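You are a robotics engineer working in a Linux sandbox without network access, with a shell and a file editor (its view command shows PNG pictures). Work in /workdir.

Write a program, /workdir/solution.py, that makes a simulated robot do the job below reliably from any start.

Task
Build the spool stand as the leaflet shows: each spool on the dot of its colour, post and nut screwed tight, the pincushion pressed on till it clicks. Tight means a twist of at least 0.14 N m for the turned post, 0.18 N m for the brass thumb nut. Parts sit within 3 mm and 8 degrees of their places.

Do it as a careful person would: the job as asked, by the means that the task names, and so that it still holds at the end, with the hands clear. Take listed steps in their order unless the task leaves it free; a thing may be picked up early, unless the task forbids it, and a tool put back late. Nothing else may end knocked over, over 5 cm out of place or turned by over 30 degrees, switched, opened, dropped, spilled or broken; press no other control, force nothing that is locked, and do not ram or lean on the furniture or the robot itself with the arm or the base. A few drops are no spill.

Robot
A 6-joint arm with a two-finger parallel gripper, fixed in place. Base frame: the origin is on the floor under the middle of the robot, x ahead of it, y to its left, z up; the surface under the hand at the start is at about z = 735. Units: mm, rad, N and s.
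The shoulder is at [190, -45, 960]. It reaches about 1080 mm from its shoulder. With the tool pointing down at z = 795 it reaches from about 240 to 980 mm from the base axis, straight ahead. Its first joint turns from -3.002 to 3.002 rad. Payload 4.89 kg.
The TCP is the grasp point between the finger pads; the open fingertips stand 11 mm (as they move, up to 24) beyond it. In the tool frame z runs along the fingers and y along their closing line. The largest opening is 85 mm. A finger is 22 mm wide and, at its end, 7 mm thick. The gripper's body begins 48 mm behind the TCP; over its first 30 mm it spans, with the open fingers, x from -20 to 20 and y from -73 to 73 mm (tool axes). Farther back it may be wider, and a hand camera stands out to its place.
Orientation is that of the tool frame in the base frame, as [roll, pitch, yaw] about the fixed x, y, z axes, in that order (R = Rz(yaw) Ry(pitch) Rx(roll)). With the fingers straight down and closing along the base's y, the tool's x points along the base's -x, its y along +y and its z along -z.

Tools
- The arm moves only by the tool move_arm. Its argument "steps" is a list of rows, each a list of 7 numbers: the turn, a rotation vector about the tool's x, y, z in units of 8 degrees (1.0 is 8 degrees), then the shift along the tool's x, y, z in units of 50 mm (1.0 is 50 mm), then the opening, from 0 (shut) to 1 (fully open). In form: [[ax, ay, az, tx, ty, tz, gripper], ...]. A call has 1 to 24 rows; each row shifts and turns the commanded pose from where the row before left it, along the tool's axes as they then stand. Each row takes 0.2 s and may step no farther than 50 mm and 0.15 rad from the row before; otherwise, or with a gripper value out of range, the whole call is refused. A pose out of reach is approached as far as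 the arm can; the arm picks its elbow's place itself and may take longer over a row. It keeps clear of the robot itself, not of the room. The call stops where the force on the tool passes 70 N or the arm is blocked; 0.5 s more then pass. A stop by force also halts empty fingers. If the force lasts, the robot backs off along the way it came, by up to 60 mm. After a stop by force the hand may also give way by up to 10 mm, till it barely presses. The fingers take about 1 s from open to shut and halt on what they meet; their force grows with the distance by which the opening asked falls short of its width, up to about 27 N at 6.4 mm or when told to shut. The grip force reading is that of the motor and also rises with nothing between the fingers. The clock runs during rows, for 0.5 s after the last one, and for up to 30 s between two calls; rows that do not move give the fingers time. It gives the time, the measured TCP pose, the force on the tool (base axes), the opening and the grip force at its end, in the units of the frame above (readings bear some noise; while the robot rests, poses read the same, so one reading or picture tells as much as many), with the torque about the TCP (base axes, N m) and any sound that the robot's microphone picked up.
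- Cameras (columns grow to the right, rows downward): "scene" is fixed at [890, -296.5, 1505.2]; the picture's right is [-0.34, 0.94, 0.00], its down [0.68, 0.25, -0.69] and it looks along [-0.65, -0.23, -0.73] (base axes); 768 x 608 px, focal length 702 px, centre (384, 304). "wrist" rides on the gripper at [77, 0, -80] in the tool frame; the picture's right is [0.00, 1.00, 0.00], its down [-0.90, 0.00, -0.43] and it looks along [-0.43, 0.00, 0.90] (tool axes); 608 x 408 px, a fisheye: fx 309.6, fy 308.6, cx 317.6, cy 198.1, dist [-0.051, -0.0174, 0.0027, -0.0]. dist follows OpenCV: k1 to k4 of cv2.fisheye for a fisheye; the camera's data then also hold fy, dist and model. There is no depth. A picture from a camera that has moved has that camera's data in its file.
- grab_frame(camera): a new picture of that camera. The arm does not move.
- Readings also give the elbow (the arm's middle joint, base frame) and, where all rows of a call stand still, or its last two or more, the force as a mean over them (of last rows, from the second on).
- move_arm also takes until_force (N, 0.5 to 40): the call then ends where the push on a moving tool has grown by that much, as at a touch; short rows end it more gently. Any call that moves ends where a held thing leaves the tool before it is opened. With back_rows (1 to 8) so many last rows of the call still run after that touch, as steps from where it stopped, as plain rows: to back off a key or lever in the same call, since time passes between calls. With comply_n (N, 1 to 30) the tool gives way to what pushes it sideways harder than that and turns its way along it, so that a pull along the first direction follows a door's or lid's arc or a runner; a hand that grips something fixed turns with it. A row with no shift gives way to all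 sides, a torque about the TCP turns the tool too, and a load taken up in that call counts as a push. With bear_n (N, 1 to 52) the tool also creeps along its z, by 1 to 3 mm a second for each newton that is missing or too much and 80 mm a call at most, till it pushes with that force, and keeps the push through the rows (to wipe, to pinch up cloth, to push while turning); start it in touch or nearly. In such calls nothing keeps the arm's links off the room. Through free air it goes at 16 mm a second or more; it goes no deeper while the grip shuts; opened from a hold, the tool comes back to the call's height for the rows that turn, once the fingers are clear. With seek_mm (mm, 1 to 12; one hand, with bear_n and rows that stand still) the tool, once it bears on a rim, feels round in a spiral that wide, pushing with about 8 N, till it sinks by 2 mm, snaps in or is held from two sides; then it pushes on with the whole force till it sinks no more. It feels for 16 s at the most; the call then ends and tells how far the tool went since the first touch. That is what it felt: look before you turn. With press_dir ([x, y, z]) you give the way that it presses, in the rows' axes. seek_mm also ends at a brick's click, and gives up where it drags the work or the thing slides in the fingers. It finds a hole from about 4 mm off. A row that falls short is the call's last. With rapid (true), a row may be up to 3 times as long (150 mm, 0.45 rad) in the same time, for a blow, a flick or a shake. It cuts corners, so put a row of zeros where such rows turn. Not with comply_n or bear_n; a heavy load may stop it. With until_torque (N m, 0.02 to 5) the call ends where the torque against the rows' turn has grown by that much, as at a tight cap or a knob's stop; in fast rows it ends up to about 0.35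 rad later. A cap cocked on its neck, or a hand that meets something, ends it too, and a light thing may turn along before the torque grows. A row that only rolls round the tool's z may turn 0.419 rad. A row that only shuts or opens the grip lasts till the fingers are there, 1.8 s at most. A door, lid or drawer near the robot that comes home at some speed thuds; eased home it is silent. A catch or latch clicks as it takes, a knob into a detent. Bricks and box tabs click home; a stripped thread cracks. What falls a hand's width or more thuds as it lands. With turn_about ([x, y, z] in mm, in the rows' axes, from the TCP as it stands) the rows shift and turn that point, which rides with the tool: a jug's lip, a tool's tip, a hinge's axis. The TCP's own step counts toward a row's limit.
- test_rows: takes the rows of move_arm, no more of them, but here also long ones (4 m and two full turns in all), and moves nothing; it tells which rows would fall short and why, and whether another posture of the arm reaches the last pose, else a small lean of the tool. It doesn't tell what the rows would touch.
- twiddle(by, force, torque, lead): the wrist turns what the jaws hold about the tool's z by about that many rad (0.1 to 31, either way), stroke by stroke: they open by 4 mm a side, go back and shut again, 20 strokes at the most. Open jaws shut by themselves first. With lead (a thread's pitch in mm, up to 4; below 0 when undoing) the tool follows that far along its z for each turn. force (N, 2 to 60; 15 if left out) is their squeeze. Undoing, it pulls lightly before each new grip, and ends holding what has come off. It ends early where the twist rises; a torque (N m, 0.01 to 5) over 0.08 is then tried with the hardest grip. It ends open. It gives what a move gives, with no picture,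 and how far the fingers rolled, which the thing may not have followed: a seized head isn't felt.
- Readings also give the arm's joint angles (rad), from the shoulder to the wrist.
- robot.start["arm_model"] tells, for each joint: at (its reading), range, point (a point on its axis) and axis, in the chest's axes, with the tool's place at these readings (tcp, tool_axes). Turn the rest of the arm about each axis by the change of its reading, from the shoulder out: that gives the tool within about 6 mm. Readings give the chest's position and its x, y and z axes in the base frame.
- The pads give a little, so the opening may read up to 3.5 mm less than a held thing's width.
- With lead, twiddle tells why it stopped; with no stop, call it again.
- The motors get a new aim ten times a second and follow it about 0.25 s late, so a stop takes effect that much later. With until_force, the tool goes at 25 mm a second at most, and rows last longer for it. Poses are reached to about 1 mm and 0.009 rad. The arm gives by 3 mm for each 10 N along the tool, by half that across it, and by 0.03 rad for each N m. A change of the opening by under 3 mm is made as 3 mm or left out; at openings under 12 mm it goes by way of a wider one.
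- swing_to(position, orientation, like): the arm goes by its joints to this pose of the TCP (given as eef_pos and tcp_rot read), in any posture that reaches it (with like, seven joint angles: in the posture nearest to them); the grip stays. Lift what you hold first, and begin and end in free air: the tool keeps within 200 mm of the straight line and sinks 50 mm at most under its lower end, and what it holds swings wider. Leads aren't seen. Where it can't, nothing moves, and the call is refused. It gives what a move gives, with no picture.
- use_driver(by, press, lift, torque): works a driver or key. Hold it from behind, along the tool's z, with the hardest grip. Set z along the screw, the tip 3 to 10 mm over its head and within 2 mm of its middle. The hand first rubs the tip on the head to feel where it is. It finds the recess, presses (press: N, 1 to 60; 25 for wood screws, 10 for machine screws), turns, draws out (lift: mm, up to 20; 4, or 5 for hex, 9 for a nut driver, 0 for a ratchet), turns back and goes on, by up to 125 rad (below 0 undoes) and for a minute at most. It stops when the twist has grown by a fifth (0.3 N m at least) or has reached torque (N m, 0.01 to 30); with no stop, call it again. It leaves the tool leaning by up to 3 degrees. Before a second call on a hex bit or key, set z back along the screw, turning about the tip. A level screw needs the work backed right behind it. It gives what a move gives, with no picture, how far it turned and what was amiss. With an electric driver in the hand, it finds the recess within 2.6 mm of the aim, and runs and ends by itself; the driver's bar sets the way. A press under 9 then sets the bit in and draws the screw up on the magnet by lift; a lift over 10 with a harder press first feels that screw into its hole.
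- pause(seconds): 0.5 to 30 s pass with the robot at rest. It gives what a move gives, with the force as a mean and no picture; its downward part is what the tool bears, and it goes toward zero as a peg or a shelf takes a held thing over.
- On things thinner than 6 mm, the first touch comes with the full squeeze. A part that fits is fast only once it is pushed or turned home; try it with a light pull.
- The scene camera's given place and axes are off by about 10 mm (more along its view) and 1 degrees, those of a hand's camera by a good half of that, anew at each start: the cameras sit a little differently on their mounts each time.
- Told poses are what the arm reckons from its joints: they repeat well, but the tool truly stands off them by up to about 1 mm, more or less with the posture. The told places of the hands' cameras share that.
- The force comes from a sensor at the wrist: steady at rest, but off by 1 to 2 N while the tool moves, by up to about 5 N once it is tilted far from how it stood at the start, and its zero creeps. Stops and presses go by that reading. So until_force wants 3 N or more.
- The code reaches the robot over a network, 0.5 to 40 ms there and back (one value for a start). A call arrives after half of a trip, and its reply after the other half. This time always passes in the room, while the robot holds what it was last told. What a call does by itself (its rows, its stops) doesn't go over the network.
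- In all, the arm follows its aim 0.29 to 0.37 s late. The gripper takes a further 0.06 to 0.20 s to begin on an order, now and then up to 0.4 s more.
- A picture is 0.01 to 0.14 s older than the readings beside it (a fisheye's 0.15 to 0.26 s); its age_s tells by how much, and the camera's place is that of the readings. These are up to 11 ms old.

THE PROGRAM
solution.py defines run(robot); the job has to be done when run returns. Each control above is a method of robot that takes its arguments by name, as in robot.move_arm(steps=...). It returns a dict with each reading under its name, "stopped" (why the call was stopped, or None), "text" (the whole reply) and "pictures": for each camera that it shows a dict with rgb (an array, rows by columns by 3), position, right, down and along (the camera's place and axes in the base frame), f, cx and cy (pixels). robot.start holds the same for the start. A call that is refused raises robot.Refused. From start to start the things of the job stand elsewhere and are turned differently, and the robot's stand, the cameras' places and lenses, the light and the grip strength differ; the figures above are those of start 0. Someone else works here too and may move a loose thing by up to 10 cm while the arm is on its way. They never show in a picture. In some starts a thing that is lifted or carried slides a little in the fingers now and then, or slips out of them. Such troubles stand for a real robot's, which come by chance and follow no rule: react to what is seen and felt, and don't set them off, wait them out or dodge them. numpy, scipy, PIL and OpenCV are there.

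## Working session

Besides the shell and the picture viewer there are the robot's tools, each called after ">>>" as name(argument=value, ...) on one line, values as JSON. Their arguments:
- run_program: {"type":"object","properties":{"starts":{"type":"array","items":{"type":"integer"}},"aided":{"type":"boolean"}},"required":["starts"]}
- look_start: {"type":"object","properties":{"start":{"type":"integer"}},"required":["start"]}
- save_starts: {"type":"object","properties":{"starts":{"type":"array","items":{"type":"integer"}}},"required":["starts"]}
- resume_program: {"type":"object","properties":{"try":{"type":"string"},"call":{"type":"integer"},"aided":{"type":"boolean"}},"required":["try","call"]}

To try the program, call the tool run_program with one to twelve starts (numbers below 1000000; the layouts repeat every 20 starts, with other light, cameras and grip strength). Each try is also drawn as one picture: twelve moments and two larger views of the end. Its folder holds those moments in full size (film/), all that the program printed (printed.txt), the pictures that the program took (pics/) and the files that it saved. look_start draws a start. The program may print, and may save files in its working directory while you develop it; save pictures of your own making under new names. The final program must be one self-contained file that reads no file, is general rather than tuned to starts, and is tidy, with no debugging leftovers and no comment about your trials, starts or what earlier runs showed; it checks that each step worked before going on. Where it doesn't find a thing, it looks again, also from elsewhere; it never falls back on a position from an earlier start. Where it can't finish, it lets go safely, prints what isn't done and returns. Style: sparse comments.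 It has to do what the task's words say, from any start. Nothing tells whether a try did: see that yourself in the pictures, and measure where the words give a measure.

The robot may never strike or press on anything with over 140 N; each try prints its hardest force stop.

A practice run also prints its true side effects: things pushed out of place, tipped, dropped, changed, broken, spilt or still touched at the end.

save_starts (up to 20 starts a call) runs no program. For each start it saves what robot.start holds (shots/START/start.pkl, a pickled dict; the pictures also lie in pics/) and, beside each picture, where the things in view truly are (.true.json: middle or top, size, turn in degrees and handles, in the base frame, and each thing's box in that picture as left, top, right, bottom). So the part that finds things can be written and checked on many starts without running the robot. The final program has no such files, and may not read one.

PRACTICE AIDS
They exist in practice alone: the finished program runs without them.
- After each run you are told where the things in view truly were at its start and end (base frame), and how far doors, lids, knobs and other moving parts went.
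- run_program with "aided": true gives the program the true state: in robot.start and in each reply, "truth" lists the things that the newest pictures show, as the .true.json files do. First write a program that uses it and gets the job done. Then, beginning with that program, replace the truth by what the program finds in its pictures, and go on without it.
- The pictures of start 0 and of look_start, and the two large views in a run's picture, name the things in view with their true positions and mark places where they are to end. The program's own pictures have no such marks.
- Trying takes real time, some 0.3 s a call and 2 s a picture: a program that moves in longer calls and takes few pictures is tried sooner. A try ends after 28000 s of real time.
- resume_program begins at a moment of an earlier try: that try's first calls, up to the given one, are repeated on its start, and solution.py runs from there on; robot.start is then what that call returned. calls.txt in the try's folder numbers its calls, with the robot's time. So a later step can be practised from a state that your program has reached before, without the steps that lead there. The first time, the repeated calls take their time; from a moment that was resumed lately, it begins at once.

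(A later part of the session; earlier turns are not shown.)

```bash
cd /workdir; cat src/a_head* src/b_view* src/c_foot* src/d_shape*
```

```text
"""Builds the spool stand: post, spools, upper tier, nut, bobbins, thimble, pincushion.

Lengths are in mm and angles in rad. A hand pose is (x, y, z, yaw, tilt, roll).
"""
import copy
from functools import lru_cache

import cv2
import numpy as np
from scipy import ndimage
from scipy.optimize import least_squares

PI = np.pi
UP = np.array([0.0, 0.0, 1.0])
NOMINAL_TABLE = 735.0


class Trouble(Exception):
    """A step went wrong in a way that calls for another attempt."""


class OutOfReach(Trouble):
    """The arm fell short of a pose."""


class Lost(Exception):
    """The job cannot go on."""


def turn(vector):
    return cv2.Rodrigues(np.asarray(vector, float))[0]


def turn_between(a, b):
    """Rotation vector, in the axes of a, that takes a to b."""
    return cv2.Rodrigues(a.T @ b)[0].ravel()


def hand_axes(yaw, tilt, roll=0.0):
    """A positive tilt leans the hand toward the yaw's direction, with the camera on top."""
    return turn([0, 0, yaw]) @ turn([roll, 0, 0]) @ turn([0, tilt, 0]) @ np.diag([-1.0, 1.0, -1.0])


def heading(angle):
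    angle = np.asarray(angle, float)
    return np.stack([np.cos(angle), np.sin(angle), 0 * angle], -1)


def wrap(angle, period=2 * PI):
    return (angle + period / 2) % period - period / 2


def norm(v):
    return np.linalg.norm(v, axis=-1)


def unit(v):
    return v / (norm(v)[..., None] + 1e-9)


# ---------------------------------------------------------------- the hand's shape

def fingertip(opening):
    """How far the fingertips stand beyond the TCP."""
    return float(np.interp(opening, [0, 35, 48, 65, 85], [24, 23.5, 21.5, 18, 11]))


def finger_links(opening):
    """Each link of one finger: half its width and its corners in the tool's y and z."""
    y, z = opening / 2, fingertip(opening)
    return [(11, [(y, z), (y + 7, z), (y + 14, z - 8), (y + 14, z - 38), (y, z - 38)]),
            (14, [(y, z - 37), (y + 12, z - 34), (y + 31, z - 46), (y + 24, z - 57), (y, z - 50)]),
            (14, [(y + 31, z - 46), (66, -70), (54, -78), (y + 21, z - 55)]),
            (20, [(y + 14, z - 42), (22, -80), (6, -80), (y, z - 42)])]


def finger_points(opening, spacing):
    """Points on the surface of each link of both fingers, in tool axes."""
    clouds = []
    for half, corners in finger_links(opening):
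        rim = np.concatenate([np.linspace(a, b, int(norm(np.subtract(a, b)) / spacing) + 1, False)
                              for a, b in zip(corners, corners[1:] + corners[:1])])
        cloud = np.concatenate([np.c_[np.full(len(rim), x), rim] for x in (-half, 0, half)])
        clouds += [cloud, cloud * [1, -1, 1]]
    return clouds


@lru_cache
def hand_balls(opening):
    """Balls (x, y, z, radius) in tool axes that cover the fingers, gripper and camera."""
    fingers = np.concatenate(finger_points(opening, 6))
    return np.r_[np.c_[fingers, np.zeros(len(fingers))],
                 [(0, -20, -68, 20), (0, 20, -68, 20), (0, 0, -115, 40), (0, 0, -150, 40),
                  (0, 0, -195, 45), (0, 0, -240, 45), (80, 0, -86, 28), (90, 0, -105, 26),
                  (45, 0, -115, 30), (-47, -9, -114, 19), (-47, 9, -114, 19), (-44, 0, -132, 24)]]


# ---------------------------------------------------------------- pictures

# Each material's tint lies near a line, given relative to the table's tint: ends and spread.
MATERIALS = {
    "red": ((0.65, -0.08), (1.0, 0.05), 0.16), "orange": ((0.5, -0.42), (0.66, -0.72), 0.11),
    "yellow": ((0.15, -0.65), (0.22, -1.25), 0.14), "green": ((-0.2, -0.5), (-0.45, -0.65), 0.18),
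    "blue": ((-0.12, 0.36), (-0.45, 0.68), 0.13), "purple": ((0.33, 0.27), (0.36, 0.72), 0.14),
    "wood": ((0.2, -0.04), (0.36, -0.28), 0.08), "brass": ((0.14, -0.45), (0.3, -1.4), 0.15),
    "china": ((-0.38, 0.12), (-0.75, 0.22), 0.12), "cloth": ((0.5, -0.12), (1.05, 0.28), 0.17),
    "steel": ((-0.03, 0.14), (-0.2, 0.33), 0.09), "pale": ((0.03, -0.03), (-0.16, 0.16), 0.09),
    "sheen": ((0.03, 0.17), (0.36, -0.28), 0.09)}


def chroma(rgb):
    """Log ratios red/green and blue/green; a colour cast only shifts them."""
    log = np.log(np.asarray(rgb, np.float32) + 6)
    return np.stack([log[..., 0] - log[..., 1], log[..., 2] - log[..., 1]], -1)


def pick(image, uv):
    """Bilinear samples of an image at pixel positions of any shape."""
    flat = np.asarray(uv, np.float32).reshape(-1, 2)
    grid = np.resize(flat, (len(flat) // 1024 + 1, 1024, 2))
    out = cv2.remap(image, grid, None, cv2.INTER_LINEAR, borderMode=cv2.BORDER_REPLICATE)
    return out.reshape(-1, *image.shape[2:])[:len(flat)].reshape(uv.shape[:-1] + image.shape[2:])


class View:
    """A picture and the geometry between it and the room."""

    def __init__(self, picture, mount=np.zeros(6)):
        self.rgb = self.raw = cv2.GaussianBlur(picture["rgb"].astype(np.float32), (0, 0), 0.7)
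        self.focal = np.array([picture["f"], picture.get("fy", picture["f"])])
        self.middle = np.array([picture["cx"], picture["cy"]])
        self.lens = picture["dist"] if picture.get("model") == "fisheye" else None
        u, _, v = np.linalg.svd(np.array([picture[k] for k in ("right", "down", "along")]).T)
        self.told = np.array(picture["position"], float), u @ v
        self.clear = np.pad(np.ones(np.subtract(self.rgb.shape[:2], 4), np.float32), 2)
        self.maps = {}
        self.remount(mount)

    def remount(self, mount):
        place, axes = self.told
        self.place, self.axes = place + axes @ mount[:3], axes @ turn(mount[3:])

    def bend(self, angle):
        k, a2 = self.lens, angle * angle
        return 1 + a2 * (k[0] + a2 * (k[1] + a2 * k[2]))

    def pixel(self, points):
        q = (points - self.place) @ self.axes
        if self.lens is None:
            return self.middle + self.focal * q[..., :2] / np.maximum(q[..., 2:], 1)
        off = np.hypot(q[..., 0], q[..., 1]) + 1e-9
        angle = np.minimum(np.arctan2(off, q[..., 2]), 1.5)
        return self.middle + self.focal * q[..., :2] * (angle * self.bend(angle) / off)[..., None]

    def mask_hand(self, hand, opening, grow):
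        """Marks what the fingers and the rim of the lens cover."""
        self.hand, self.opening = hand, opening
        rows, columns = np.indices(self.clear.shape)
        off = np.hypot(columns - self.middle[0], rows - self.middle[1])
        self.clear = np.pad(np.float32(off < 0.93 * self.focal[0])[2:-2, 2:-2], 2)
        self.mask(finger_points(opening, 10), grow)

    def mask(self, clouds, grow):
        """Marks what these clouds of points, given in tool axes, cover."""
        covered = np.zeros(self.clear.shape, np.uint8)
        for cloud in clouds:
            uv = self.pixel(self.hand[0] + cloud @ self.hand[1].T)
            cv2.fillConvexPoly(covered, cv2.convexHull(uv.astype(np.int32)), 1)
        self.clear[cv2.dilate(covered, np.ones((2 * grow + 1,) * 2, np.uint8)) > 0] = 0

    def unmasked(self):
        view = copy.copy(self)
        view.clear = np.ones_like(self.clear)
        return view

    def shows(self, uv):
        return pick(self.clear, uv) > 0.99

    def balance(self, table):
        """Takes the table's tint as neutral and stresses colour, which shadows leave alone."""
        self.tint = chroma(self.raw) - np.float32(table)
        even = self.raw * np.exp(-np.float32([table[0], 0, table[1]]))
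        grey = even.mean(-1, keepdims=True)
        self.rgb = grey + 2.2 * (even - grey)
        self.maps = {}

    def grain(self, blur=0):
        """Edge direction at each pixel as a double-angle vector, of length 1 on a clear edge."""
        if ("grain", blur) not in self.maps:
            light = norm(self.rgb)[..., None] + 40
            dx, dy = (cv2.Sobel(self.rgb, -1, *d) / (8 * light) for d in ((1, 0), (0, 1)))
            xx, yy, xy = (dx * dx).sum(-1), (dy * dy).sum(-1), (dx * dy).sum(-1)
            field = np.stack([xx - yy, 2 * xy], -1) / (xx + yy + 0.04 ** 2)[..., None]
            self.maps["grain", blur] = cv2.GaussianBlur(field, (0, 0), 0.6 + blur)
        return self.maps["grain", blur]

    def likeness(self, material, scale):
        """How much each pixel looks like the material, from 0 to 1, at scale pixels a mm."""
        key = 4 * int(3 * scale) + 5 if material == "hole" else material.split()[0]
        if key not in self.maps:
            if material == "hole":
                light = self.raw.max(-1) + 10
                disc = cv2.getStructuringElement(cv2.MORPH_ELLIPSE, (key, key))
                like = 2.6 - 2.8 * light / cv2.morphologyEx(light, cv2.MORPH_CLOSE, disc)
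            else:
                first, last, spread = MATERIALS[key]
                line, offset = np.subtract(last, first), self.tint - first
                offset -= np.clip(offset @ line / (line @ line), 0, 1)[..., None] * line
                like = np.exp(-0.5 * (offset * offset).sum(-1) / spread ** 2)
            self.maps[key] = np.clip(like, 0, 1).astype(np.float32)
        return self.maps[key]

    def yellow_lines(self, point, fine, coarse):
        """How much yellower each pixel is than what lies round it; sizes in mm at the point."""
        scale, yellow = self.focal[0] / norm(self.place - point), -self.tint[..., 1]
        return (cv2.GaussianBlur(yellow, (0, 0), fine * scale)
                - cv2.GaussianBlur(yellow, (0, 0), coarse * scale))

    def edges(self, points, tangents, reach):
        """The strongest edge across each piece of outline: pixels, normals and contrasts."""
        uv = self.pixel(points)
        normal = unit(self.pixel(points + 0.1 * tangents) - uv)[:, ::-1] * [1, -1]
        steps = np.arange(-reach - 1, reach + 1.1, 0.5)
        strip = pick(self.rgb, uv[:, None] + steps[:, None] * normal[:, None])
        slope = norm(strip[:, 2:] - strip[:, :-2])
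        bias = 1 - 0.4 * (steps[2:-2] / reach) ** 2
        peak, each = (slope[:, 1:-1] * bias).argmax(1) + 1, np.arange(len(uv))
        before, top, after = (slope[each, peak + i] for i in (-1, 0, 1))
        fine = np.clip(0.5 * (after - before) / np.maximum(2 * top - before - after, 1e-3), -1, 1)
        found = uv + (steps[peak + 1] + 0.5 * fine)[:, None] * normal
        crest = (top >= before) & (top >= after) & self.shows(found)
        return found, normal, crest * top / (norm(strip[each, peak + 1]) + 40)


# ---------------------------------------------------------------- the foot

FOOT_TOP, FOOT_RADIUS, DOT_RING, DOT_RADIUS = 23.7, 78.0, 55.0, 20.0
DOTS = {"red": (0.60, 0.20), "orange": (0.25, -0.35), "yellow": (-0.12, -0.65),
        "green": (-0.60, -0.43), "blue": (-0.48, 0.56), "purple": (0.12, 0.60)}


def spot_foot(view, near, span):
    """Best match for the ring of coloured dots: (score, x, y, direction of the red dot)."""
    cell = 4.0
    xs = np.arange(-span, span + 1, cell)
    floor = np.stack(np.meshgrid(near[0] + xs, near[1] + xs, NOMINAL_TABLE + FOOT_TOP,
                                 indexing="ij"), -1)[:, :, 0]
    uv = view.pixel(floor)
    tint = chroma(pick(view.raw, uv)) * view.shows(uv)[..., None]
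    reach = np.arange(-18, 19) * cell
    patch = np.stack(np.meshgrid(reach, reach, 0.0, indexing="ij"), -1)[:, :, 0]
    disc = (norm(patch) < 72).astype(np.float32)
    spread = (cv2.filter2D(tint * tint, -1, disc)
              - cv2.filter2D(tint, -1, disc) ** 2 / disc.sum()).sum(-1)
    best = (0.0, 0.0, 0.0, 0.0)
    for red in np.arange(24) * PI / 12:
        model = np.zeros(disc.shape + (2,), np.float32)
        for k, colour in enumerate(DOTS.values()):
            model[norm(patch - DOT_RING * heading(red + k * PI / 3)) < DOT_RADIUS] = colour
        model = (model - model[disc > 0].mean(0)) * disc[..., None]
        match = sum(cv2.filter2D(tint[..., i], -1, model[..., i]) for i in range(2))
        match /= np.sqrt((spread + 0.02 * disc.sum()) * (model ** 2).sum())
        at = np.unravel_index(match.argmax(), match.shape)
        best = max(best, (float(match[at]), *floor[at][:2], red))
    return best


def dot_outlines(foot):
    around = np.arange(40) * PI / 20
    dots = foot[:3] + DOT_RING * heading(foot[3] + np.arange(6) * PI / 3)
    points = (dots[:, None] + DOT_RADIUS * heading(around)).reshape(-1, 3)
    return points, np.tile(heading(around + PI / 2), (6, 1))


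def fit_dots(view, near):
    """The foot (x, y, z, direction of red) as this picture alone has it, or None."""
    score, x, y, red = spot_foot(view, near, 120)
    centre = np.array([x, y, near[2]])
    points, tangents = dot_outlines(np.r_[centre, red])

    def outline(_, shift, axes):
        return centre + shift + (points - centre) @ axes.T, tangents @ axes.T

    if score > 0.6:
        shift, axes = settle(outline, [view], np.eye(3), [UP], centre, (8, 8, 6, 4, 3))
        return np.r_[centre + shift, red + np.arctan2(axes[1, 0], axes[0, 0])]


def calibrate(views, foot):
    """Fits the camera's mount and the foot to the dots' outlines: (foot, mount, quality)."""
    fits = [(view, fit_dots(view, foot)) for view in views]
    seen = [(view, view.edges(*dot_outlines(fit), 4)) for view, fit in fits if fit is not None]
    state = np.r_[foot, np.zeros(6)]
    if len(seen) < 5:
        return foot, state[4:], 0

    def misfit(trial):
        points, errors = dot_outlines(trial)[0], []
        for view, (found, normal, contrast) in seen:
            view.remount(trial[4:])
            errors.append(((view.pixel(points) - found) * normal).sum(1) * (contrast > 0.02))
        prior = np.r_[trial[2] - foot[2], trial[4:7], 600 * trial[7:]] * 0.02
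        return np.concatenate(errors + [prior])

    for scale in 3, 1, 0.6, 0.6:
        state = least_squares(misfit, state, loss="cauchy", f_scale=scale, x_scale="jac").x
        errors = np.abs(misfit(state)[:-7])
        seen = [(view, view.edges(*dot_outlines(state), 3)) for view, _ in seen]
    return state[:4], state[4:], np.mean((errors > 0) & (errors < 1))


def table_tint(views, foot):
    rings = np.concatenate([r * heading(np.arange(60) * PI / 30) for r in (100, 120, 140, 160)])
    samples = []
    for view in views:
        uv = view.pixel(foot[:3] - FOOT_TOP * UP + rings)
        samples.append(pick(view.raw, uv[view.shows(uv)]))
    samples = np.concatenate(samples)
    light = samples.max(1)
    usable = (light > np.percentile(light, 5)) & (light <= max(245, np.percentile(light, 15)))
    return np.median(chroma(samples[usable]), 0)


# ---------------------------------------------------------------- the parts

def across(axis):
    first = unit(np.cross(axis, [0.31, 0.83, 0.46]))
    return first, np.cross(axis, first)


class Shape:
    """A turned part. Its profile runs from the underside's middle round to the top's middle,
    as (radius, height, material of the band that starts there)."""

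    def __init__(self, name, main, profile):
        self.name = name
        self.corners = np.array([p[:2] for p in profile], float)
        self.materials = [p[2] for p in profile[:-1]]
        self.bands = np.diff(self.corners, axis=0)
        self.normals = unit(self.bands[:, ::-1] * [1, -1])
        self.radius, self.height = self.corners.max(0)
        self.size = np.hypot(self.radius, self.height / 2)
        self.main = main
        bent = (self.normals[1:] * self.normals[:-1]).sum(1) < 0.75
        self.creased = [False] + [b or self.materials[i] != self.materials[i + 1]
                                  for i, b in enumerate(bent)]

    def girth(self, height):
        return np.interp(height, self.corners[:, 1] + 1e-6 * np.arange(len(self.corners)),
                         self.corners[:, 0], 0, 0)


def spool_shape(colour):
    return Shape(colour + " spool", colour, [
        (0, 0, "hole"), (3.4, 0, "pale"), (14.5, 0, "pale"), (14.5, 3, colour),
        (14.5, 37, "pale"), (14.5, 39.7, "pale"), (3.4, 39.7, "hole"), (0, 39.7)])


SPOOLS = [spool_shape(colour) for colour in DOTS]
POST = Shape("post", "wood", [
    (0, 0, "hole"), (4, 0, "wood"), (15.2, 0, "wood"), (15.2, 10.5, "wood"), (12, 15.5, "wood"),
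    (12, 33.5, "wood"), (14.3, 41, "wood"), (14.3, 77, "wood"), (15.2, 79, "wood"),
    (15.2, 85.3, "wood"), (3.8, 85.3, "steel"), (3.8, 120.6, "steel"), (0, 120.6)])
NUT = Shape("nut", "brass", [
    (0, 0, "hole"), (4, 0, "brass"), (11.6, 0, "brass"), (11.6, 11.6, "brass"),
    (13.5, 15, "brass"), (13.5, 35.8, "brass"), (3.7, 35.8, "brass pin"),
    (3.7, 42.2, "brass pin"), (1.5, 45.7, "brass pin"), (0, 45.7)])
TIER = Shape("upper tier", "wood", [
    (0, 0, "sheen"), (55, 0, "sheen"), (55, 6.6, "sheen"), (11.8, 7.8, "sheen"),
    (11.8, 23.8, "sheen"), (4.3, 23.8, "hole"), (0, 23.8)])
BOBBIN = Shape("bobbin", "steel", [
    (0, 0, "hole"), (2.8, 0, "steel"), (10.3, 0, "steel"), (10.3, 11.8, "steel"),
    (2.8, 11.8, "hole"), (0, 11.8)])
THIMBLE = Shape("thimble", "china", [
    (0, 0, "china"), (9.4, 0, "china"), (9.4, 3, "china"), (7.6, 19.2, "china"),
    (5.1, 23.4, "china"), (0, 23.4)])
CUSHION = Shape("pincushion", "cloth", [
    (0, 0, "wood"), (13, 0, "wood"), (24.1, 5, "wood"), (24.1, 16, "cloth"), (24, 21, "cloth"),
    (22.9, 26, "cloth"), (20.2, 31, "cloth"), (17.1, 35.5, "cloth"), (8, 39.7, "cloth"), (0, 40.3)])
# The angles from upright at which each part comes to rest, the likeliest first.
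LEANS = {POST: (PI / 2, 0), NUT: (PI / 2, 0), TIER: (0,), THIMBLE: (0, 1.68, PI),
         CUSHION: (0, 2.3, 1.75, PI), **dict.fromkeys([BOBBIN, *SPOOLS], (0, PI / 2))}


@lru_cache
def cylinder(radius, height):
    return Shape("cylinder", "wood", [
        (0, 0, "wood"), (radius, 0, "wood"), (radius, height, "wood"), (0, height)])


class Body:
    """A shape at a place: base is the middle of its underside."""

    def __init__(self, shape, base, axis=UP):
        self.shape, self.base, self.axis = shape, np.array(base, float), np.array(axis, float)

    def at(self, height):
        return self.base + height * self.axis

    @property
    def middle(self):
        return self.at(self.shape.height / 2)

    @property
    def lying(self):
        return self.axis[2] < 0.5

    @property
    def lowest(self):
        return self.base[2] + (self.shape.corners @ [-norm(self.axis[:2]), self.axis[2]]).min()

    def within(self, place, axes):
        """This body in the given frame's coordinates."""
        return Body(self.shape, (self.base - place) @ axes, self.axis @ axes)

    def carried(self, place, axes):
        return Body(self.shape, place + axes @ self.base, axes @ self.axis)

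    def balls(self):
        """Balls of no size on the body's rims."""
        angle = np.arange(12)[:, None] * PI / 6
        out = np.c_[np.cos(angle), np.sin(angle)] @ across(self.axis)
        points = np.concatenate([self.at(h) + r * out for r, h in self.shape.corners[1:-1]])
        return np.c_[points, np.zeros(len(points))]

    def moved(self, shift=0.0, axes=np.eye(3)):
        """This body shifted, and turned about its middle."""
        axis = axes @ self.axis
        return Body(self.shape, self.middle + shift - axis * self.shape.height / 2, axis)

    def polar(self, points):
        offset = points - self.base
        height = offset @ self.axis
        return np.sqrt(np.maximum((offset * offset).sum(-1) - height ** 2, 0)), height

    def distance(self, points):
        """From points to the body's surface, below zero inside it."""
        radius, height = self.polar(points)
        q = np.stack([radius, height], -1)[..., None, :] - self.shape.corners[:-1]
        bands = self.shape.bands
        share = np.clip((q * bands).sum(-1) / (bands * bands).sum(-1), 0, 1)
        gap = norm(q - share[..., None] * bands).min(-1)
        return np.where(radius < self.shape.girth(height), -gap, gap)

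    def hides(self, points, eye):
        """Which of the points lie behind this body as seen from the eye."""
        sight = unit(eye - points)
        nearest = ((self.middle - points) * sight).sum(-1)
        steps = np.maximum(nearest[:, None] + np.linspace(-1, 1, 28) * self.shape.size, 1.5)
        radius, height = self.polar(points[:, None] + steps[..., None] * sight[:, None])
        return ((radius < self.shape.girth(height) - 0.3) & (height > 0.3)
                & (height < self.shape.height - 0.3)).any(1)

    def outline(self, eye, spacing):
        """Points and tangents of the edges that an eye would see."""
        shape, axis = self.shape, self.axis
        first, second = across(axis)
        points, tangents = [], []
        for i in range(1, len(shape.bands)):
            radius, height = shape.corners[i]
            count = int(2 * PI * max(radius, 7) / spacing)
            angle = np.arange(count)[:, None] * 2 * PI / count
            out = np.cos(angle) * first + np.sin(angle) * second
            ring = self.at(height) + radius * out
            sight = unit(eye - ring)
            facing = np.array([((r * out + h * axis) * sight).sum(1)
                               for r, h in shape.normals[i - 1:i + 1]])
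            hollow = shape.normals[i - 1] @ shape.bands[i] > 1e-6
            if hollow:
                keep = (facing.min(0) > 0.1) & shape.creased[i]
            else:
                keep = (facing.max(0) > 0) & ((facing.min(0) < 0) | shape.creased[i])
            points.append(ring[keep])
            tangents.append(np.cross(axis, out)[keep])
        eye_radius, eye_height = self.polar(eye)
        toward = unit(eye - self.at(eye_height))
        for corner, band, (r, h) in zip(shape.corners, shape.bands, shape.normals):
            cosine = (corner[0] * r - (eye_height - corner[1]) * h) / (eye_radius * r + 1e-9)
            if r > 0.1 and abs(cosine) < 0.8:
                count = max(round(norm(band) / spacing), 1)
                along = corner + (np.arange(count)[:, None] + 0.5) / count * band
                for sine in np.sqrt(1 - cosine ** 2) * np.array([1, -1]):
                    out = cosine * toward + sine * np.cross(axis, toward)
                    points.append(self.base + along @ [out, axis])
                    tangents.append(np.tile(unit(band @ [out, axis]), (count, 1)))
        points, tangents = np.concatenate(points), np.concatenate(tangents)
        keep = ~self.hides(points, eye)
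        return points[keep], tangents[keep]

    def surface(self, eye, spacing):
        """Points that an eye would see, by material."""
        shape, axis = self.shape, self.axis
        first, second = across(axis)
        patches = {}
        for corner, band, (r, h), material in zip(shape.corners, shape.bands, shape.normals,
                                                  shape.materials):
            if norm(band) < 4 and material != "hole":
                continue
            count = max(int(norm(band) * (2 * corner[0] + band[0]) * PI / spacing ** 2), 10)
            share = 0.15 + 0.7 * (np.arange(count)[:, None] + 0.5) / count
            radius, height = (corner + share * band).T
            angle = np.arange(count)[:, None] * 2.4
            out = np.cos(angle) * first + np.sin(angle) * second
            points = self.at(height[:, None]) + radius[:, None] * out * (material != "hole" or 0.5)
            points = points[((r * out + h * axis) * unit(eye - points)).sum(1) > 0.3]
            patches.setdefault(material, []).append(points[~self.hides(points, eye)])
        return {material: np.concatenate(points) for material, points in patches.items()}


def edge_key(view, points, tangents):
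    """What View.grain reads where an edge runs along these tangents."""
    x, y = np.moveaxis(unit(view.pixel(points + 0.1 * tangents) - view.pixel(points)), -1, 0)
    return np.stack([y * y - x * x, -2 * x * y], -1)


def edge_match(view, points, tangents, blur=0):
    """How well the picture's edges run along these outlines, from -1 to 1."""
    grain = pick(view.grain(blur), view.pixel(points))
    return (grain * edge_key(view, points, tangents)).sum(-1).mean(-1)


def unhidden(points, view, body, others):
    keep = np.ones(len(points), bool)
    sight = unit(view.place - body.middle)
    for other in others:
        offset = other.middle - body.middle
        reach = body.shape.size + other.shape.size
        if other is not body and norm(offset - max(offset @ sight, 0) * sight) < reach:
            keep &= ~other.hides(points, view.place)
    return keep


def settle(outline, views, shifts, turns, centre, reaches, stiffness=0.05):
    """Slides and turns an outline onto the pictures' edges. Returns the shift and the turn."""
    shift, axes = np.zeros(3), np.eye(3)
    for reach in reaches:
        rates, errors, weights = [], [], []
        for view in views:
            points, tangents = outline(view, shift, axes)
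            if len(points) < 3:
                continue
            uv = view.pixel(points)
            found, normal, contrast = view.edges(points, tangents, reach)
            aligned = (pick(view.grain(), found) * edge_key(view, points, tangents)).sum(1)
            motions = list(shifts) + [np.cross(t, points - centre - shift) / 30 for t in turns]
            rates.append(np.stack([((view.pixel(points + 0.1 * m) - uv) * normal).sum(1) * 10
                                   for m in motions], -1))
            errors.append(((found - uv) * normal).sum(1))
            weights.append(np.clip(contrast / 0.12, 0, 1) * np.clip(aligned, 0, 1))
        if not rates:
            break
        rates, errors, weights = map(np.concatenate, (rates, errors, weights))
        step = np.zeros(rates.shape[1])
        for scale in reach * np.array([1, 0.5, 0.3, 0.25]):
            weighted = rates.T * weights / (1 + ((errors - rates @ step) / scale) ** 2) ** 2
            step = np.linalg.solve(weighted @ rates + stiffness * np.eye(len(step)),
                                   weighted @ errors)
        shift = shift + step[:len(shifts)] @ np.reshape(shifts, (-1, 3))
        axes = turn(step[len(shifts):] @ np.reshape(turns, (-1, 3)) / 30) @ axes
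    return shift, axes


def refine(body, views, shifts, turns=(), others=(), reaches=(3, 2, 1.5)):
    def outline(view, shift, axes):
        points, tangents = body.moved(shift, axes).outline(view.place, 1.5)
        keep = unhidden(points, view, body, others)
        return points[keep], tangents[keep]

    return body.moved(*settle(outline, views, shifts, turns, body.middle, reaches))
```

```bash
cd /workdir; cat src/e_find* src/f_arm* src/g_ground* src/h_stand*
```

```text
# ---------------------------------------------------------------- finding parts

FLAT = np.eye(3)[:2]


def agreement(body, views, shifts, others=(), blur=0.0):
    """How well the pictures bear out the body at each shift, by edges and by colours: 0 to 1."""
    sums = {}

    def add(key, values, shown):
        total, count = sums.get(key, (0, 0))
        sums[key] = total + (values * shown).sum(1), count + shown.sum(1)

    spacing = max(body.shape.size / 7, 2.5)
    for view in views:
        scale = view.focal[0] / norm(view.place - body.middle)
        points, tangents = body.outline(view.place, spacing)
        keep = unhidden(points, view, body, others)
        uv = view.pixel(points[keep] + shifts[:, None])
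        grain = pick(view.grain(min(int(blur * scale), 4)), uv)
        add("edge", (grain * edge_key(view, points[keep], tangents[keep])).sum(-1), view.shows(uv))
        for material, points in body.surface(view.place, 1.6 * spacing).items():
            uv = view.pixel(points[unhidden(points, view, body, others)] + shifts[:, None])
            add(material, pick(view.likeness(material, scale), uv), view.shows(uv))
    total, count = sums.pop("edge")
    score = np.clip(total / (count + 10), 0.01, 1)
    for material, (total, count) in sums.items():
        like = (total + 1) / (count + 2)
        score = score * np.minimum(like / 0.6, 1) ** (0.3 if material == "steel" else 0.7)
    return score


def lattice(directions, span, step):
    ticks = np.arange(-round(span / step), round(span / step) + 1) * step
    return np.stack(np.meshgrid(*[ticks] * len(directions)), -1).reshape(-1, len(directions)) @ directions


def locate(body, views, span, shifts=FLAT, spin=None, angle=0.0, others=()):
    """The best fit near the body, within span along the shifts and angle about spin: (score, body)."""
    step = np.clip(span / 7, 1, 5.5)
    while True:
        tried = []
        swing = 1.3 * step / body.shape.size
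        for turned in lattice(np.eye(1), angle, swing)[:, 0] if angle else [0.0]:
            trial = body.moved(axes=turn(spin * turned)) if angle else body
            offsets = lattice(shifts, span, step)
            scores = agreement(trial, views, offsets, others, 0.4 * step)
            tried.append((scores.max(), trial.moved(offsets[scores.argmax()])))
        body = max(tried, key=lambda t: t[0])[1]
        if step < 1.6:
            break
        span, angle, step = 1.3 * step, angle and swing, step / 2.2
    body = refine(body, views, shifts, [spin] if angle else [], others)
    return agreement(body, views, np.zeros((1, 3)), others)[0], body


def best_views(views, point, count):
    good = [v for v in views if v.shows(v.pixel(point + lattice(FLAT, 8, 8))).all()]
    return sorted(good, key=lambda v: norm(v.place - point))[:count]


def leads(views, material, height, size, centre, span, count):
    """Places where the pictures agree on a patch of the material of about this size."""
    cell = min(size / 1.5, 4.0)
    side = 2 * round(span / cell) + 1
    places = (np.array([*centre[:2], height]) + lattice(FLAT, span, cell)).reshape(side, side, 3)
    total, weight = 0, 0.3
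    for view in views:
        uv = view.pixel(places)
        share = view.shows(uv) * ((view.place[2] - height) / norm(places - view.place)) ** 3
        like = view.likeness(material, view.focal[0] / (view.place[2] - height))
        total, weight = total + share * pick(like, uv), weight + share
    mean = total / weight
    blob = (ndimage.gaussian_filter(mean, 0.6 * size / cell)
            - ndimage.gaussian_filter(mean, 1.5 * size / cell))
    peaks = (blob == ndimage.maximum_filter(blob, int(2 * size / cell) + 5)) & (blob > 0.015)
    return places[peaks][np.argsort(-blob[peaks])][:count]


def resting(shape, place, level, lean=0.0, direction=0.0):
    """The shape on a level surface, its top leaning toward the direction."""
    axis = np.cos(lean) * UP + np.sin(lean) * heading(direction)
    body = Body(shape, [*place[:2], level] - axis * shape.height / 2, axis)
    return body.moved((level - body.lowest) * UP)


def locate_resting(shape, place, level, lean, views, span, others):
    start = resting(shape, place, level, lean)
    return locate(start, views, span, FLAT, UP, PI * (0 < lean < PI), others)


def search(shape, lean, views, level, centre, span, others=()):
    """All fits of the shape on a level surface, best first."""
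    height = level + 7 if shape is TIER else resting(shape, centre, level, lean).middle[2]
    count = 24 if shape is BOBBIN else 8
    places = [(place, 10 + 0.45 * shape.size)
              for place in leads(views, shape.main, height, shape.radius, centre, span, count)]
    if "hole" in shape.materials[-1] and not lean:
        places += [(place, 5) for place in
                   leads(views, "hole", level + shape.height, 3, centre, span, 3 * count)]
    fits = []
    for place, slack in places:
        seen = best_views(views, place, 4)
        found = [body for score, body in fits if score > 0.4]
        if seen and all(body.distance(place) > 0 for body in [*others, *found]):
            fits.append(locate_resting(shape, place, level, lean, seen, slack, others))
    return sorted(fits, key=lambda fit: -fit[0])

# ---------------------------------------------------------------- the arm

EASY = np.array([400.0, -450.0])  # the arm reaches here however the hand is turned


def pose_of(place, yaw, tilt=0.0, roll=0.0):
    return np.array([*place, yaw, tilt, roll], float)


def raised(pose, height):
    return pose + [0, 0, height, 0, 0, 0]


class Arm:
    """Moves the hand between poses and knows which poses the joints allow."""

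    def __init__(self, robot):
        self.robot, self.reading = robot, robot.start
        self.opening, self.barred, self.clicked = 85.0, [], False
        model = robot.start["arm_model"]
        chest, origin = np.array(robot.start["chest axes"]).T, robot.start["chest position"]
        self.used = [i for i, (low, high) in enumerate(model["range"]) if high > low]
        self.rest, self.limits = (np.array(model[k])[self.used] for k in ("at", "range"))
        self.pivots = np.array(model["point"])[self.used] @ chest.T + origin
        self.shafts = np.array(model["axis"])[self.used] @ chest.T
        self.tool = chest @ model["tcp"] + origin, chest @ np.array(model["tool_axes"]).T
        self.sync()

    def measured(self):
        roll, pitch, yaw = self.reading["tcp_rot"]
        axes = turn([0, 0, yaw]) @ turn([0, pitch, 0]) @ turn([roll, 0, 0])
        return np.array(self.reading["eef_pos"], float), axes

    def sync(self, frame=None):
        self.place, self.axes = frame or self.measured()
        joints, axes = self.reading["joint angles"], self.axes
        about = joints[0] - joints[-1]
        yaw = about + wrap(np.arctan2(-axes[0, 1], axes[1, 1]) - about)
        self.pose = pose_of(self.place, yaw, np.arctan2(axes[2, 0], -axes[2, 2]),
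                            np.arcsin(axes[2, 1]))

    def chain(self, joints):
        axes, shift, pivots, shafts = np.eye(3), np.zeros(3), [], []
        for pivot, shaft, angle in zip(self.pivots, self.shafts, joints - self.rest):
            pivots.append(axes @ pivot + shift)
            shafts.append(axes @ shaft)
            step = turn(shaft * angle)
            shift, axes = shift + axes @ (pivot - step @ pivot), axes @ step
        return axes @ self.tool[0] + shift, axes @ self.tool[1], np.array(pivots), np.array(shafts)

    def posture(self, pose):
        """The joint angles at this pose, or None if it is out of reach."""
        if any(norm(pose[:2] - other[:2]) < 25 and norm(pose[3:] - other[3:]) < 0.1
               for other in self.barred):
            return None
        now, then = pose[:2] - self.pivots[0, :2], self.tool[0][:2] - self.pivots[0, :2]
        joints = self.rest.copy()
        joints[0] += wrap(np.arctan2(now[1], now[0]) - np.arctan2(then[1], then[0]))
        joints[-1] = joints[0] - pose[3]
        if abs(joints[-1]) > 3.8:
            return None
        goal = hand_axes(*pose[3:])
        for _ in range(25):
            place, axes, pivots, shafts = self.chain(joints)
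            error = np.r_[pose[:3] - place, 200 * axes @ turn_between(axes, goal)]
            if error @ error < 4:
                spare = np.minimum(joints - self.limits[:, 0], self.limits[:, 1] - joints)
                folded = joints[4] > 2.62  # the hand would meet the forearm
                return joints if spare.min() > 0.05 and spare[2] > 0.25 and not folded else None
            jacobian = np.c_[np.cross(shafts, place - pivots), 200 * shafts].T
            step = np.linalg.solve(jacobian.T @ jacobian + 25 * np.eye(6), jacobian.T @ error)
            joints += step * min(1, 0.5 / np.abs(step).max())
        return None

    def strain(self, pose):
        """A cost that grows as the arm swings toward the robot's mast; infinite out of reach."""
        joints = self.posture(pose)
        past = np.inf if joints is None else -1.845 - joints[0] - 0.4 * max(joints[1] - 0.4, 0)
        return 1000 * max(past, 0) if past < 0.14 else np.inf

    def nearest(self, pose, strain=0.0):
        """The pose, drawn in as far as is needed to reach it."""
        pose = pose.copy()
        while self.strain(pose) > strain and norm(EASY - pose[:2]) > 10:
            pose[:2] += 8 * unit(EASY - pose[:2])
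        return pose

    def rows(self, goal, step, swing=0.13):
        start, rows = self.pose, []
        count = int(max(norm((goal - start)[:3]) / step, norm((goal - start)[3:]) / swing)) + 1
        for i in range(1, count + 1):
            pose = start + (goal - start) * i / count
            axes = hand_axes(*pose[3:])
            rows.append([*turn_between(self.axes, axes) / np.radians(8),
                         *(pose[:3] - self.place) @ self.axes / 50, self.opening / 85])
            self.place, self.axes, self.pose = pose[:3], axes, pose
        return [[float(v) for v in row] for row in rows]

    def manages(self, goals):
        """Whether the arm can go through these poses; if in doubt, the robot is asked."""
        if all(self.strain(goal) == 0 and abs(goal[4]) < 0.85 for goal in goals):
            return True
        probe = copy.copy(self)
        goals = [pose_of([*EASY, NOMINAL_TABLE + 250], goals[0][3]), *goals]
        rows = [row for goal in goals for row in probe.rows(goal, 500, 1.5)]
        return "fall short" not in self.robot.test_rows(steps=rows)["text"]

    def drive(self, rows, **options):
        self.reading = self.robot.move_arm(steps=rows, **options)
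        heard = self.reading["text"].partition("heard")[2].partition("\n")[0]
        self.clicked |= "snap" in heard or "click" in heard

    def move(self, *goals, step=40.0, **guards):
        """Go through the poses. Returns why the arm stopped short, or None."""
        rows = [row for goal in goals for row in self.rows(np.asarray(goal, float), step)]
        for i in range(0, len(rows), 24):
            self.drive(rows[i:i + 24], **guards)
            short = "out of reach" in self.reading["text"] and "out of reach"
            if self.reading["stopped"] or short:
                self.sync()
                return self.reading["stopped"] or short
        return None

    def grip(self, opening):
        self.opening = float(np.clip(opening, 0, 85))
        self.drive([[0.0] * 6 + [self.opening / 85]])
        return self.width

    def feel_round(self):
        """Bears down lightly and spirals till the held part sinks onto its pin."""
        self.drive([[0.0] * 7] * 2, bear_n=8, seek_mm=4, press_dir=(-self.axes[2]).tolist())
        self.sync()
        return self.reading["stopped"]

    def wait(self, seconds=0.5):
        self.reading = self.robot.pause(seconds=seconds)

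    @property
    def width(self):
        return self.reading["gripper_width"]


# ---------------------------------------------------------------- the table

def signed_distance(mask):
    return ndimage.distance_transform_edt(~mask) - ndimage.distance_transform_edt(mask)


class Ground:
    """The table from above: where it is bare and where other things stand on it.

    Pale things are leaflets, which rise from their edge by SLOPE up to PEAK. Anything else
    counts as at least BLOCK high.
    """
    CELL, SPAN = 5.0, 600.0
    SLOPE, PEAK, BLOCK = 1.8, 275.0, 145.0

    def __init__(self, views, centre, level, bodies):
        self.level, side = level, 2 * round(self.SPAN / self.CELL) + 1
        places = np.array([*centre[:2], level]) + lattice(FLAT, self.SPAN, self.CELL)
        self.places = places = places.reshape(side, side, 3)
        votes, pale, weight = 0, 0, 0.01
        for view in views:
            uv = view.pixel(places)
            share = view.shows(uv) * ((view.place[2] - level) / norm(places - view.place)) ** 3
            white = view.likeness("steel", 1) + view.likeness("pale", 1) > 0.4
            plain = (norm(view.tint - [0.02, -0.04]) < 0.15) | white & (view.raw.max(-1) > 222)
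            plain &= cv2.GaussianBlur(norm(view.grain()), (0, 0), 2.5) < 0.3
            for body in bodies:
                near = norm(places - body.middle) < body.shape.size + 3 * body.shape.height
                share[near] *= ~body.hides(places[near], view.place)
            votes, weight = votes + share * pick(plain.astype(np.float32), uv), weight + share
            pale = pale + share * pick(white.astype(np.float32), uv)
        bare = votes / weight > 0.45
        for body in bodies:
            bare |= body.distance(places + body.shape.radius * UP * body.lying) < 14
        labels, _ = ndimage.label(signed_distance(bare) < -3)
        bare = signed_distance(labels == labels[side // 2, side // 2]) <= 3
        top = cv2.fillConvexPoly(np.zeros(bare.shape, np.uint8),
                                 cv2.convexHull(np.argwhere(bare.T).astype(np.int32)), 1) > 0
        labels, _ = ndimage.label(signed_distance(signed_distance(top & ~bare) < -4) <= 4)
        taken = (labels > 0) & (np.bincount(labels.ravel()) * self.CELL ** 2 > 5000)[labels]
        # Past the table's edge there is air, except behind something that stands at that edge.
        inward = ndimage.distance_transform_edt(signed_distance(top) > -6, return_indices=True)[1]
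        taken = (taken | taken[inward[0], inward[1]]) & ~bare
        blocks = taken & (ndimage.gaussian_filter(taken * (pale / weight - 0.3), 8) < 0)
        self.to_blocks = (signed_distance(blocks) * self.CELL).astype(np.float32)
        self.to_things = (signed_distance(taken) * self.CELL).astype(np.float32)
        self.to_rim = (-signed_distance(top & ~taken) * self.CELL).astype(np.float32)

    def cells(self, points):
        return (points[..., :2] - self.places[0, 0, :2]) / self.CELL

    def room(self, points):
        """How far the points are from the nearest place that is not bare table."""
        return pick(self.to_rim, self.cells(points))

    def distance(self, points):
        cells, up = self.cells(points), points[..., 2] - self.level
        side = pick(self.to_things, cells)
        slant = (up - 20 + self.SLOPE * side) / np.hypot(1, self.SLOPE)
        return np.minimum(np.maximum(np.maximum(side, slant), up - self.PEAK),
                          np.maximum(pick(self.to_blocks, cells), up - self.BLOCK))

# ---------------------------------------------------------------- the stand

TIER_RING, TIER_SEAT, FIFTH = 41.75, 85.5, 2 * PI / 5


def pin_direction(base, views, about, span, pins=range(5), others=()):
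    """Where the tier's first pin points, by the lack of blue in brass: (contrast, direction)."""
    angles = about + np.linspace(-span, span, 2 * int(span / 0.004) + 1)
    feet = base + TIER_RING * heading(angles[:, None] + FIFTH * np.array(pins))
    points = (feet[:, :, None] + np.linspace(10, 20, 6)[:, None] * UP).reshape(len(angles), -1, 3)
    total, count = 0, 2
    for view in views:
        ridge, uv = view.yellow_lines(base, 0.6, 3), view.pixel(points)
        shown = view.shows(uv)
        for other in others:
            for row in (0, -1):
                shown &= ~other.hides(points[row], view.place)
        total, count = total + (pick(ridge, uv) * shown).sum(1), count + shown.sum(1)
    contrast = total / count
    return contrast.max(), angles[contrast.argmax()]


def seam_direction(cushion, view):
    """Where one of the pincushion's eight seams points."""
    rings = np.linspace(CUSHION.corners[5:8], CUSHION.corners[6:9], 3, False).reshape(-1, 2)
    angles = np.tile(np.arange(192) * PI / 96, len(rings))
    radius, height = np.repeat(rings, 192, 0).T[..., None]
    points = cushion.at(height) + radius * heading(angles)
    uv = view.pixel(points)
    seams = np.maximum(pick(view.yellow_lines(cushion.middle, 0.4, 1.2), uv), 0)
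    seams *= view.shows(uv) & ~cushion.hides(points, view.place)
    return np.angle(seams @ np.exp(8j * angles)) / 8


class Slot:
    """A part's place on a pin. Heights count from the foot's top: of the pin's tip, and of the
    part's underside where it first rests and where it ends."""

    def __init__(self, shape, ring, angle, tip, seat, rest=None):
        self.shape, self.ring, self.angle = shape, ring, angle
        self.tip, self.seat, self.rest = tip, seat, rest or seat
        self.upper = seat > TIER_SEAT
        self.height, self.done = None, False

    @property
    def filled(self):
        return self.height is not None


class Stand:
    """The foot and what has been built on it; twist is the tier's turn from the red dot."""

    def __init__(self, foot):
        self.centre, self.red, self.twist = np.array(foot[:3]), foot[3], 0.0
        self.tier = Slot(TIER, 0, 0, 120.8, TIER_SEAT)
        self.slots = [
            Slot(POST, 0, 0, 10.8, 0, rest=5.3),
            *(Slot(shape, DOT_RING, k * PI / 3, 32.3, 0.2) for k, shape in enumerate(SPOOLS)),
            self.tier,
            Slot(NUT, 0, 0, 120.8, 109.3, rest=117),
            *(Slot(BOBBIN if k < 4 else THIMBLE, TIER_RING, k * FIFTH, 110.5, 93.3)
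              for k in range(5)),
            Slot(CUSHION, 0, 0, 155.3, 145.3, rest=146.3)]

    def direction(self, slot):
        return self.red + slot.angle + self.twist * slot.upper

    def point(self, slot, height):
        return self.centre + slot.ring * heading(self.direction(slot)) + height * UP

    def body(self, slot):
        return Body(slot.shape, self.point(slot, slot.height))

    def foot(self):
        return Body(cylinder(FOOT_RADIUS, FOOT_TOP), self.centre - FOOT_TOP * UP)

    def bodies(self):
        return [self.foot()] + [self.body(slot) for slot in self.slots if slot.filled]

    def bare_pins(self):
        return [Body(cylinder(4, slot.tip - slot.seat), self.point(slot, slot.seat))
                for slot in self.slots
                if not slot.filled and (slot.ring or slot.shape is POST)
                and (self.tier.filled or not slot.upper)]

    def landmarks(self, view, others):
        """The edges of the uppermost level that this picture can show."""
        if self.tier.filled:
            points, tangents = self.body(self.tier).outline(view.place, 1.5)
        else:
            points, tangents = dot_outlines(np.r_[self.centre, self.red])
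        keep = view.shows(view.pixel(points))
        for body in [*self.bodies(), *others]:
            keep &= ~body.hides(points, view.place)
        return points[keep], tangents[keep]

    def sight(self, view, others=()):
        """Corrects the stand's place by a picture. False if it is not where it was."""
        points, tangents = self.landmarks(view, others)
        if len(points) < 70:
            return True
        offsets = lattice(FLAT, 10, 1)
        offset = offsets[edge_match(view, points + offsets[:, None], tangents, 1).argmax()]

        def outline(_, shift, axes):
            return self.centre + offset + shift + (points - self.centre) @ axes.T, tangents @ axes.T

        shift, axes = settle(outline, [view], np.eye(3), [] if self.tier.filled else [UP],
                             self.centre + offset, (3, 3, 2, 1.5))
        self.match = edge_match(view, *outline(view, shift, axes))
        shift += offset
        if self.match < (0.3 if norm(shift) < 2.5 else 0.52) or abs(shift[2]) > 4:
            return False
        self.centre, self.red = self.centre + shift, self.red + np.arctan2(axes[1, 0], axes[0, 0])
        if self.tier.filled:
            self.sight_pins(view, 0.06, others)
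        return True

    def seek(self, views):
        """Finds the stand anew by the foot's rim, and its turn by the colours on it."""
        score, foot = locate(self.foot(), views, 120)
        if score < 0.15 or self.tier.filled and norm(foot.base[:2] - self.centre[:2]) < 5:
            return
        self.centre[:2], reds, votes = foot.base[:2], self.red + np.linspace(-PI, PI, 180), 0
        for view in views:
            for slot in self.slots[1:7]:
                places = self.centre + DOT_RING * heading(reds + slot.angle)
                if slot.filled:
                    toward = unit((view.place - places) * [1, 1, 0])
                    places += slot.shape.radius * toward + 12 * UP
                uv = view.pixel(places[:, None] + lattice(FLAT, 10, 5))
                votes += (pick(view.likeness(slot.shape.main, 1), uv) * view.shows(uv)).sum(1)
        self.red = reds[ndimage.gaussian_filter1d(votes, 3, mode="wrap").argmax()]
        if self.tier.filled:
            self.sight_pins(views[-1], 0.25)

    def sight_pins(self, view, span, others=()):
        """Measures the tier's twist by its bare pins. False if they do not show."""
        pins = [round(slot.angle / FIFTH) for slot in self.slots
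                if slot.ring == TIER_RING and not slot.filled]
        if not pins:
            return False
        contrast, direction = pin_direction(self.point(self.tier, TIER_SEAT), [view],
                                            self.red + self.twist, span, pins,
                                            [*self.bodies(), *others])
        if contrast > 0.2:
            self.twist = direction - self.red
        return contrast > 0.2
```

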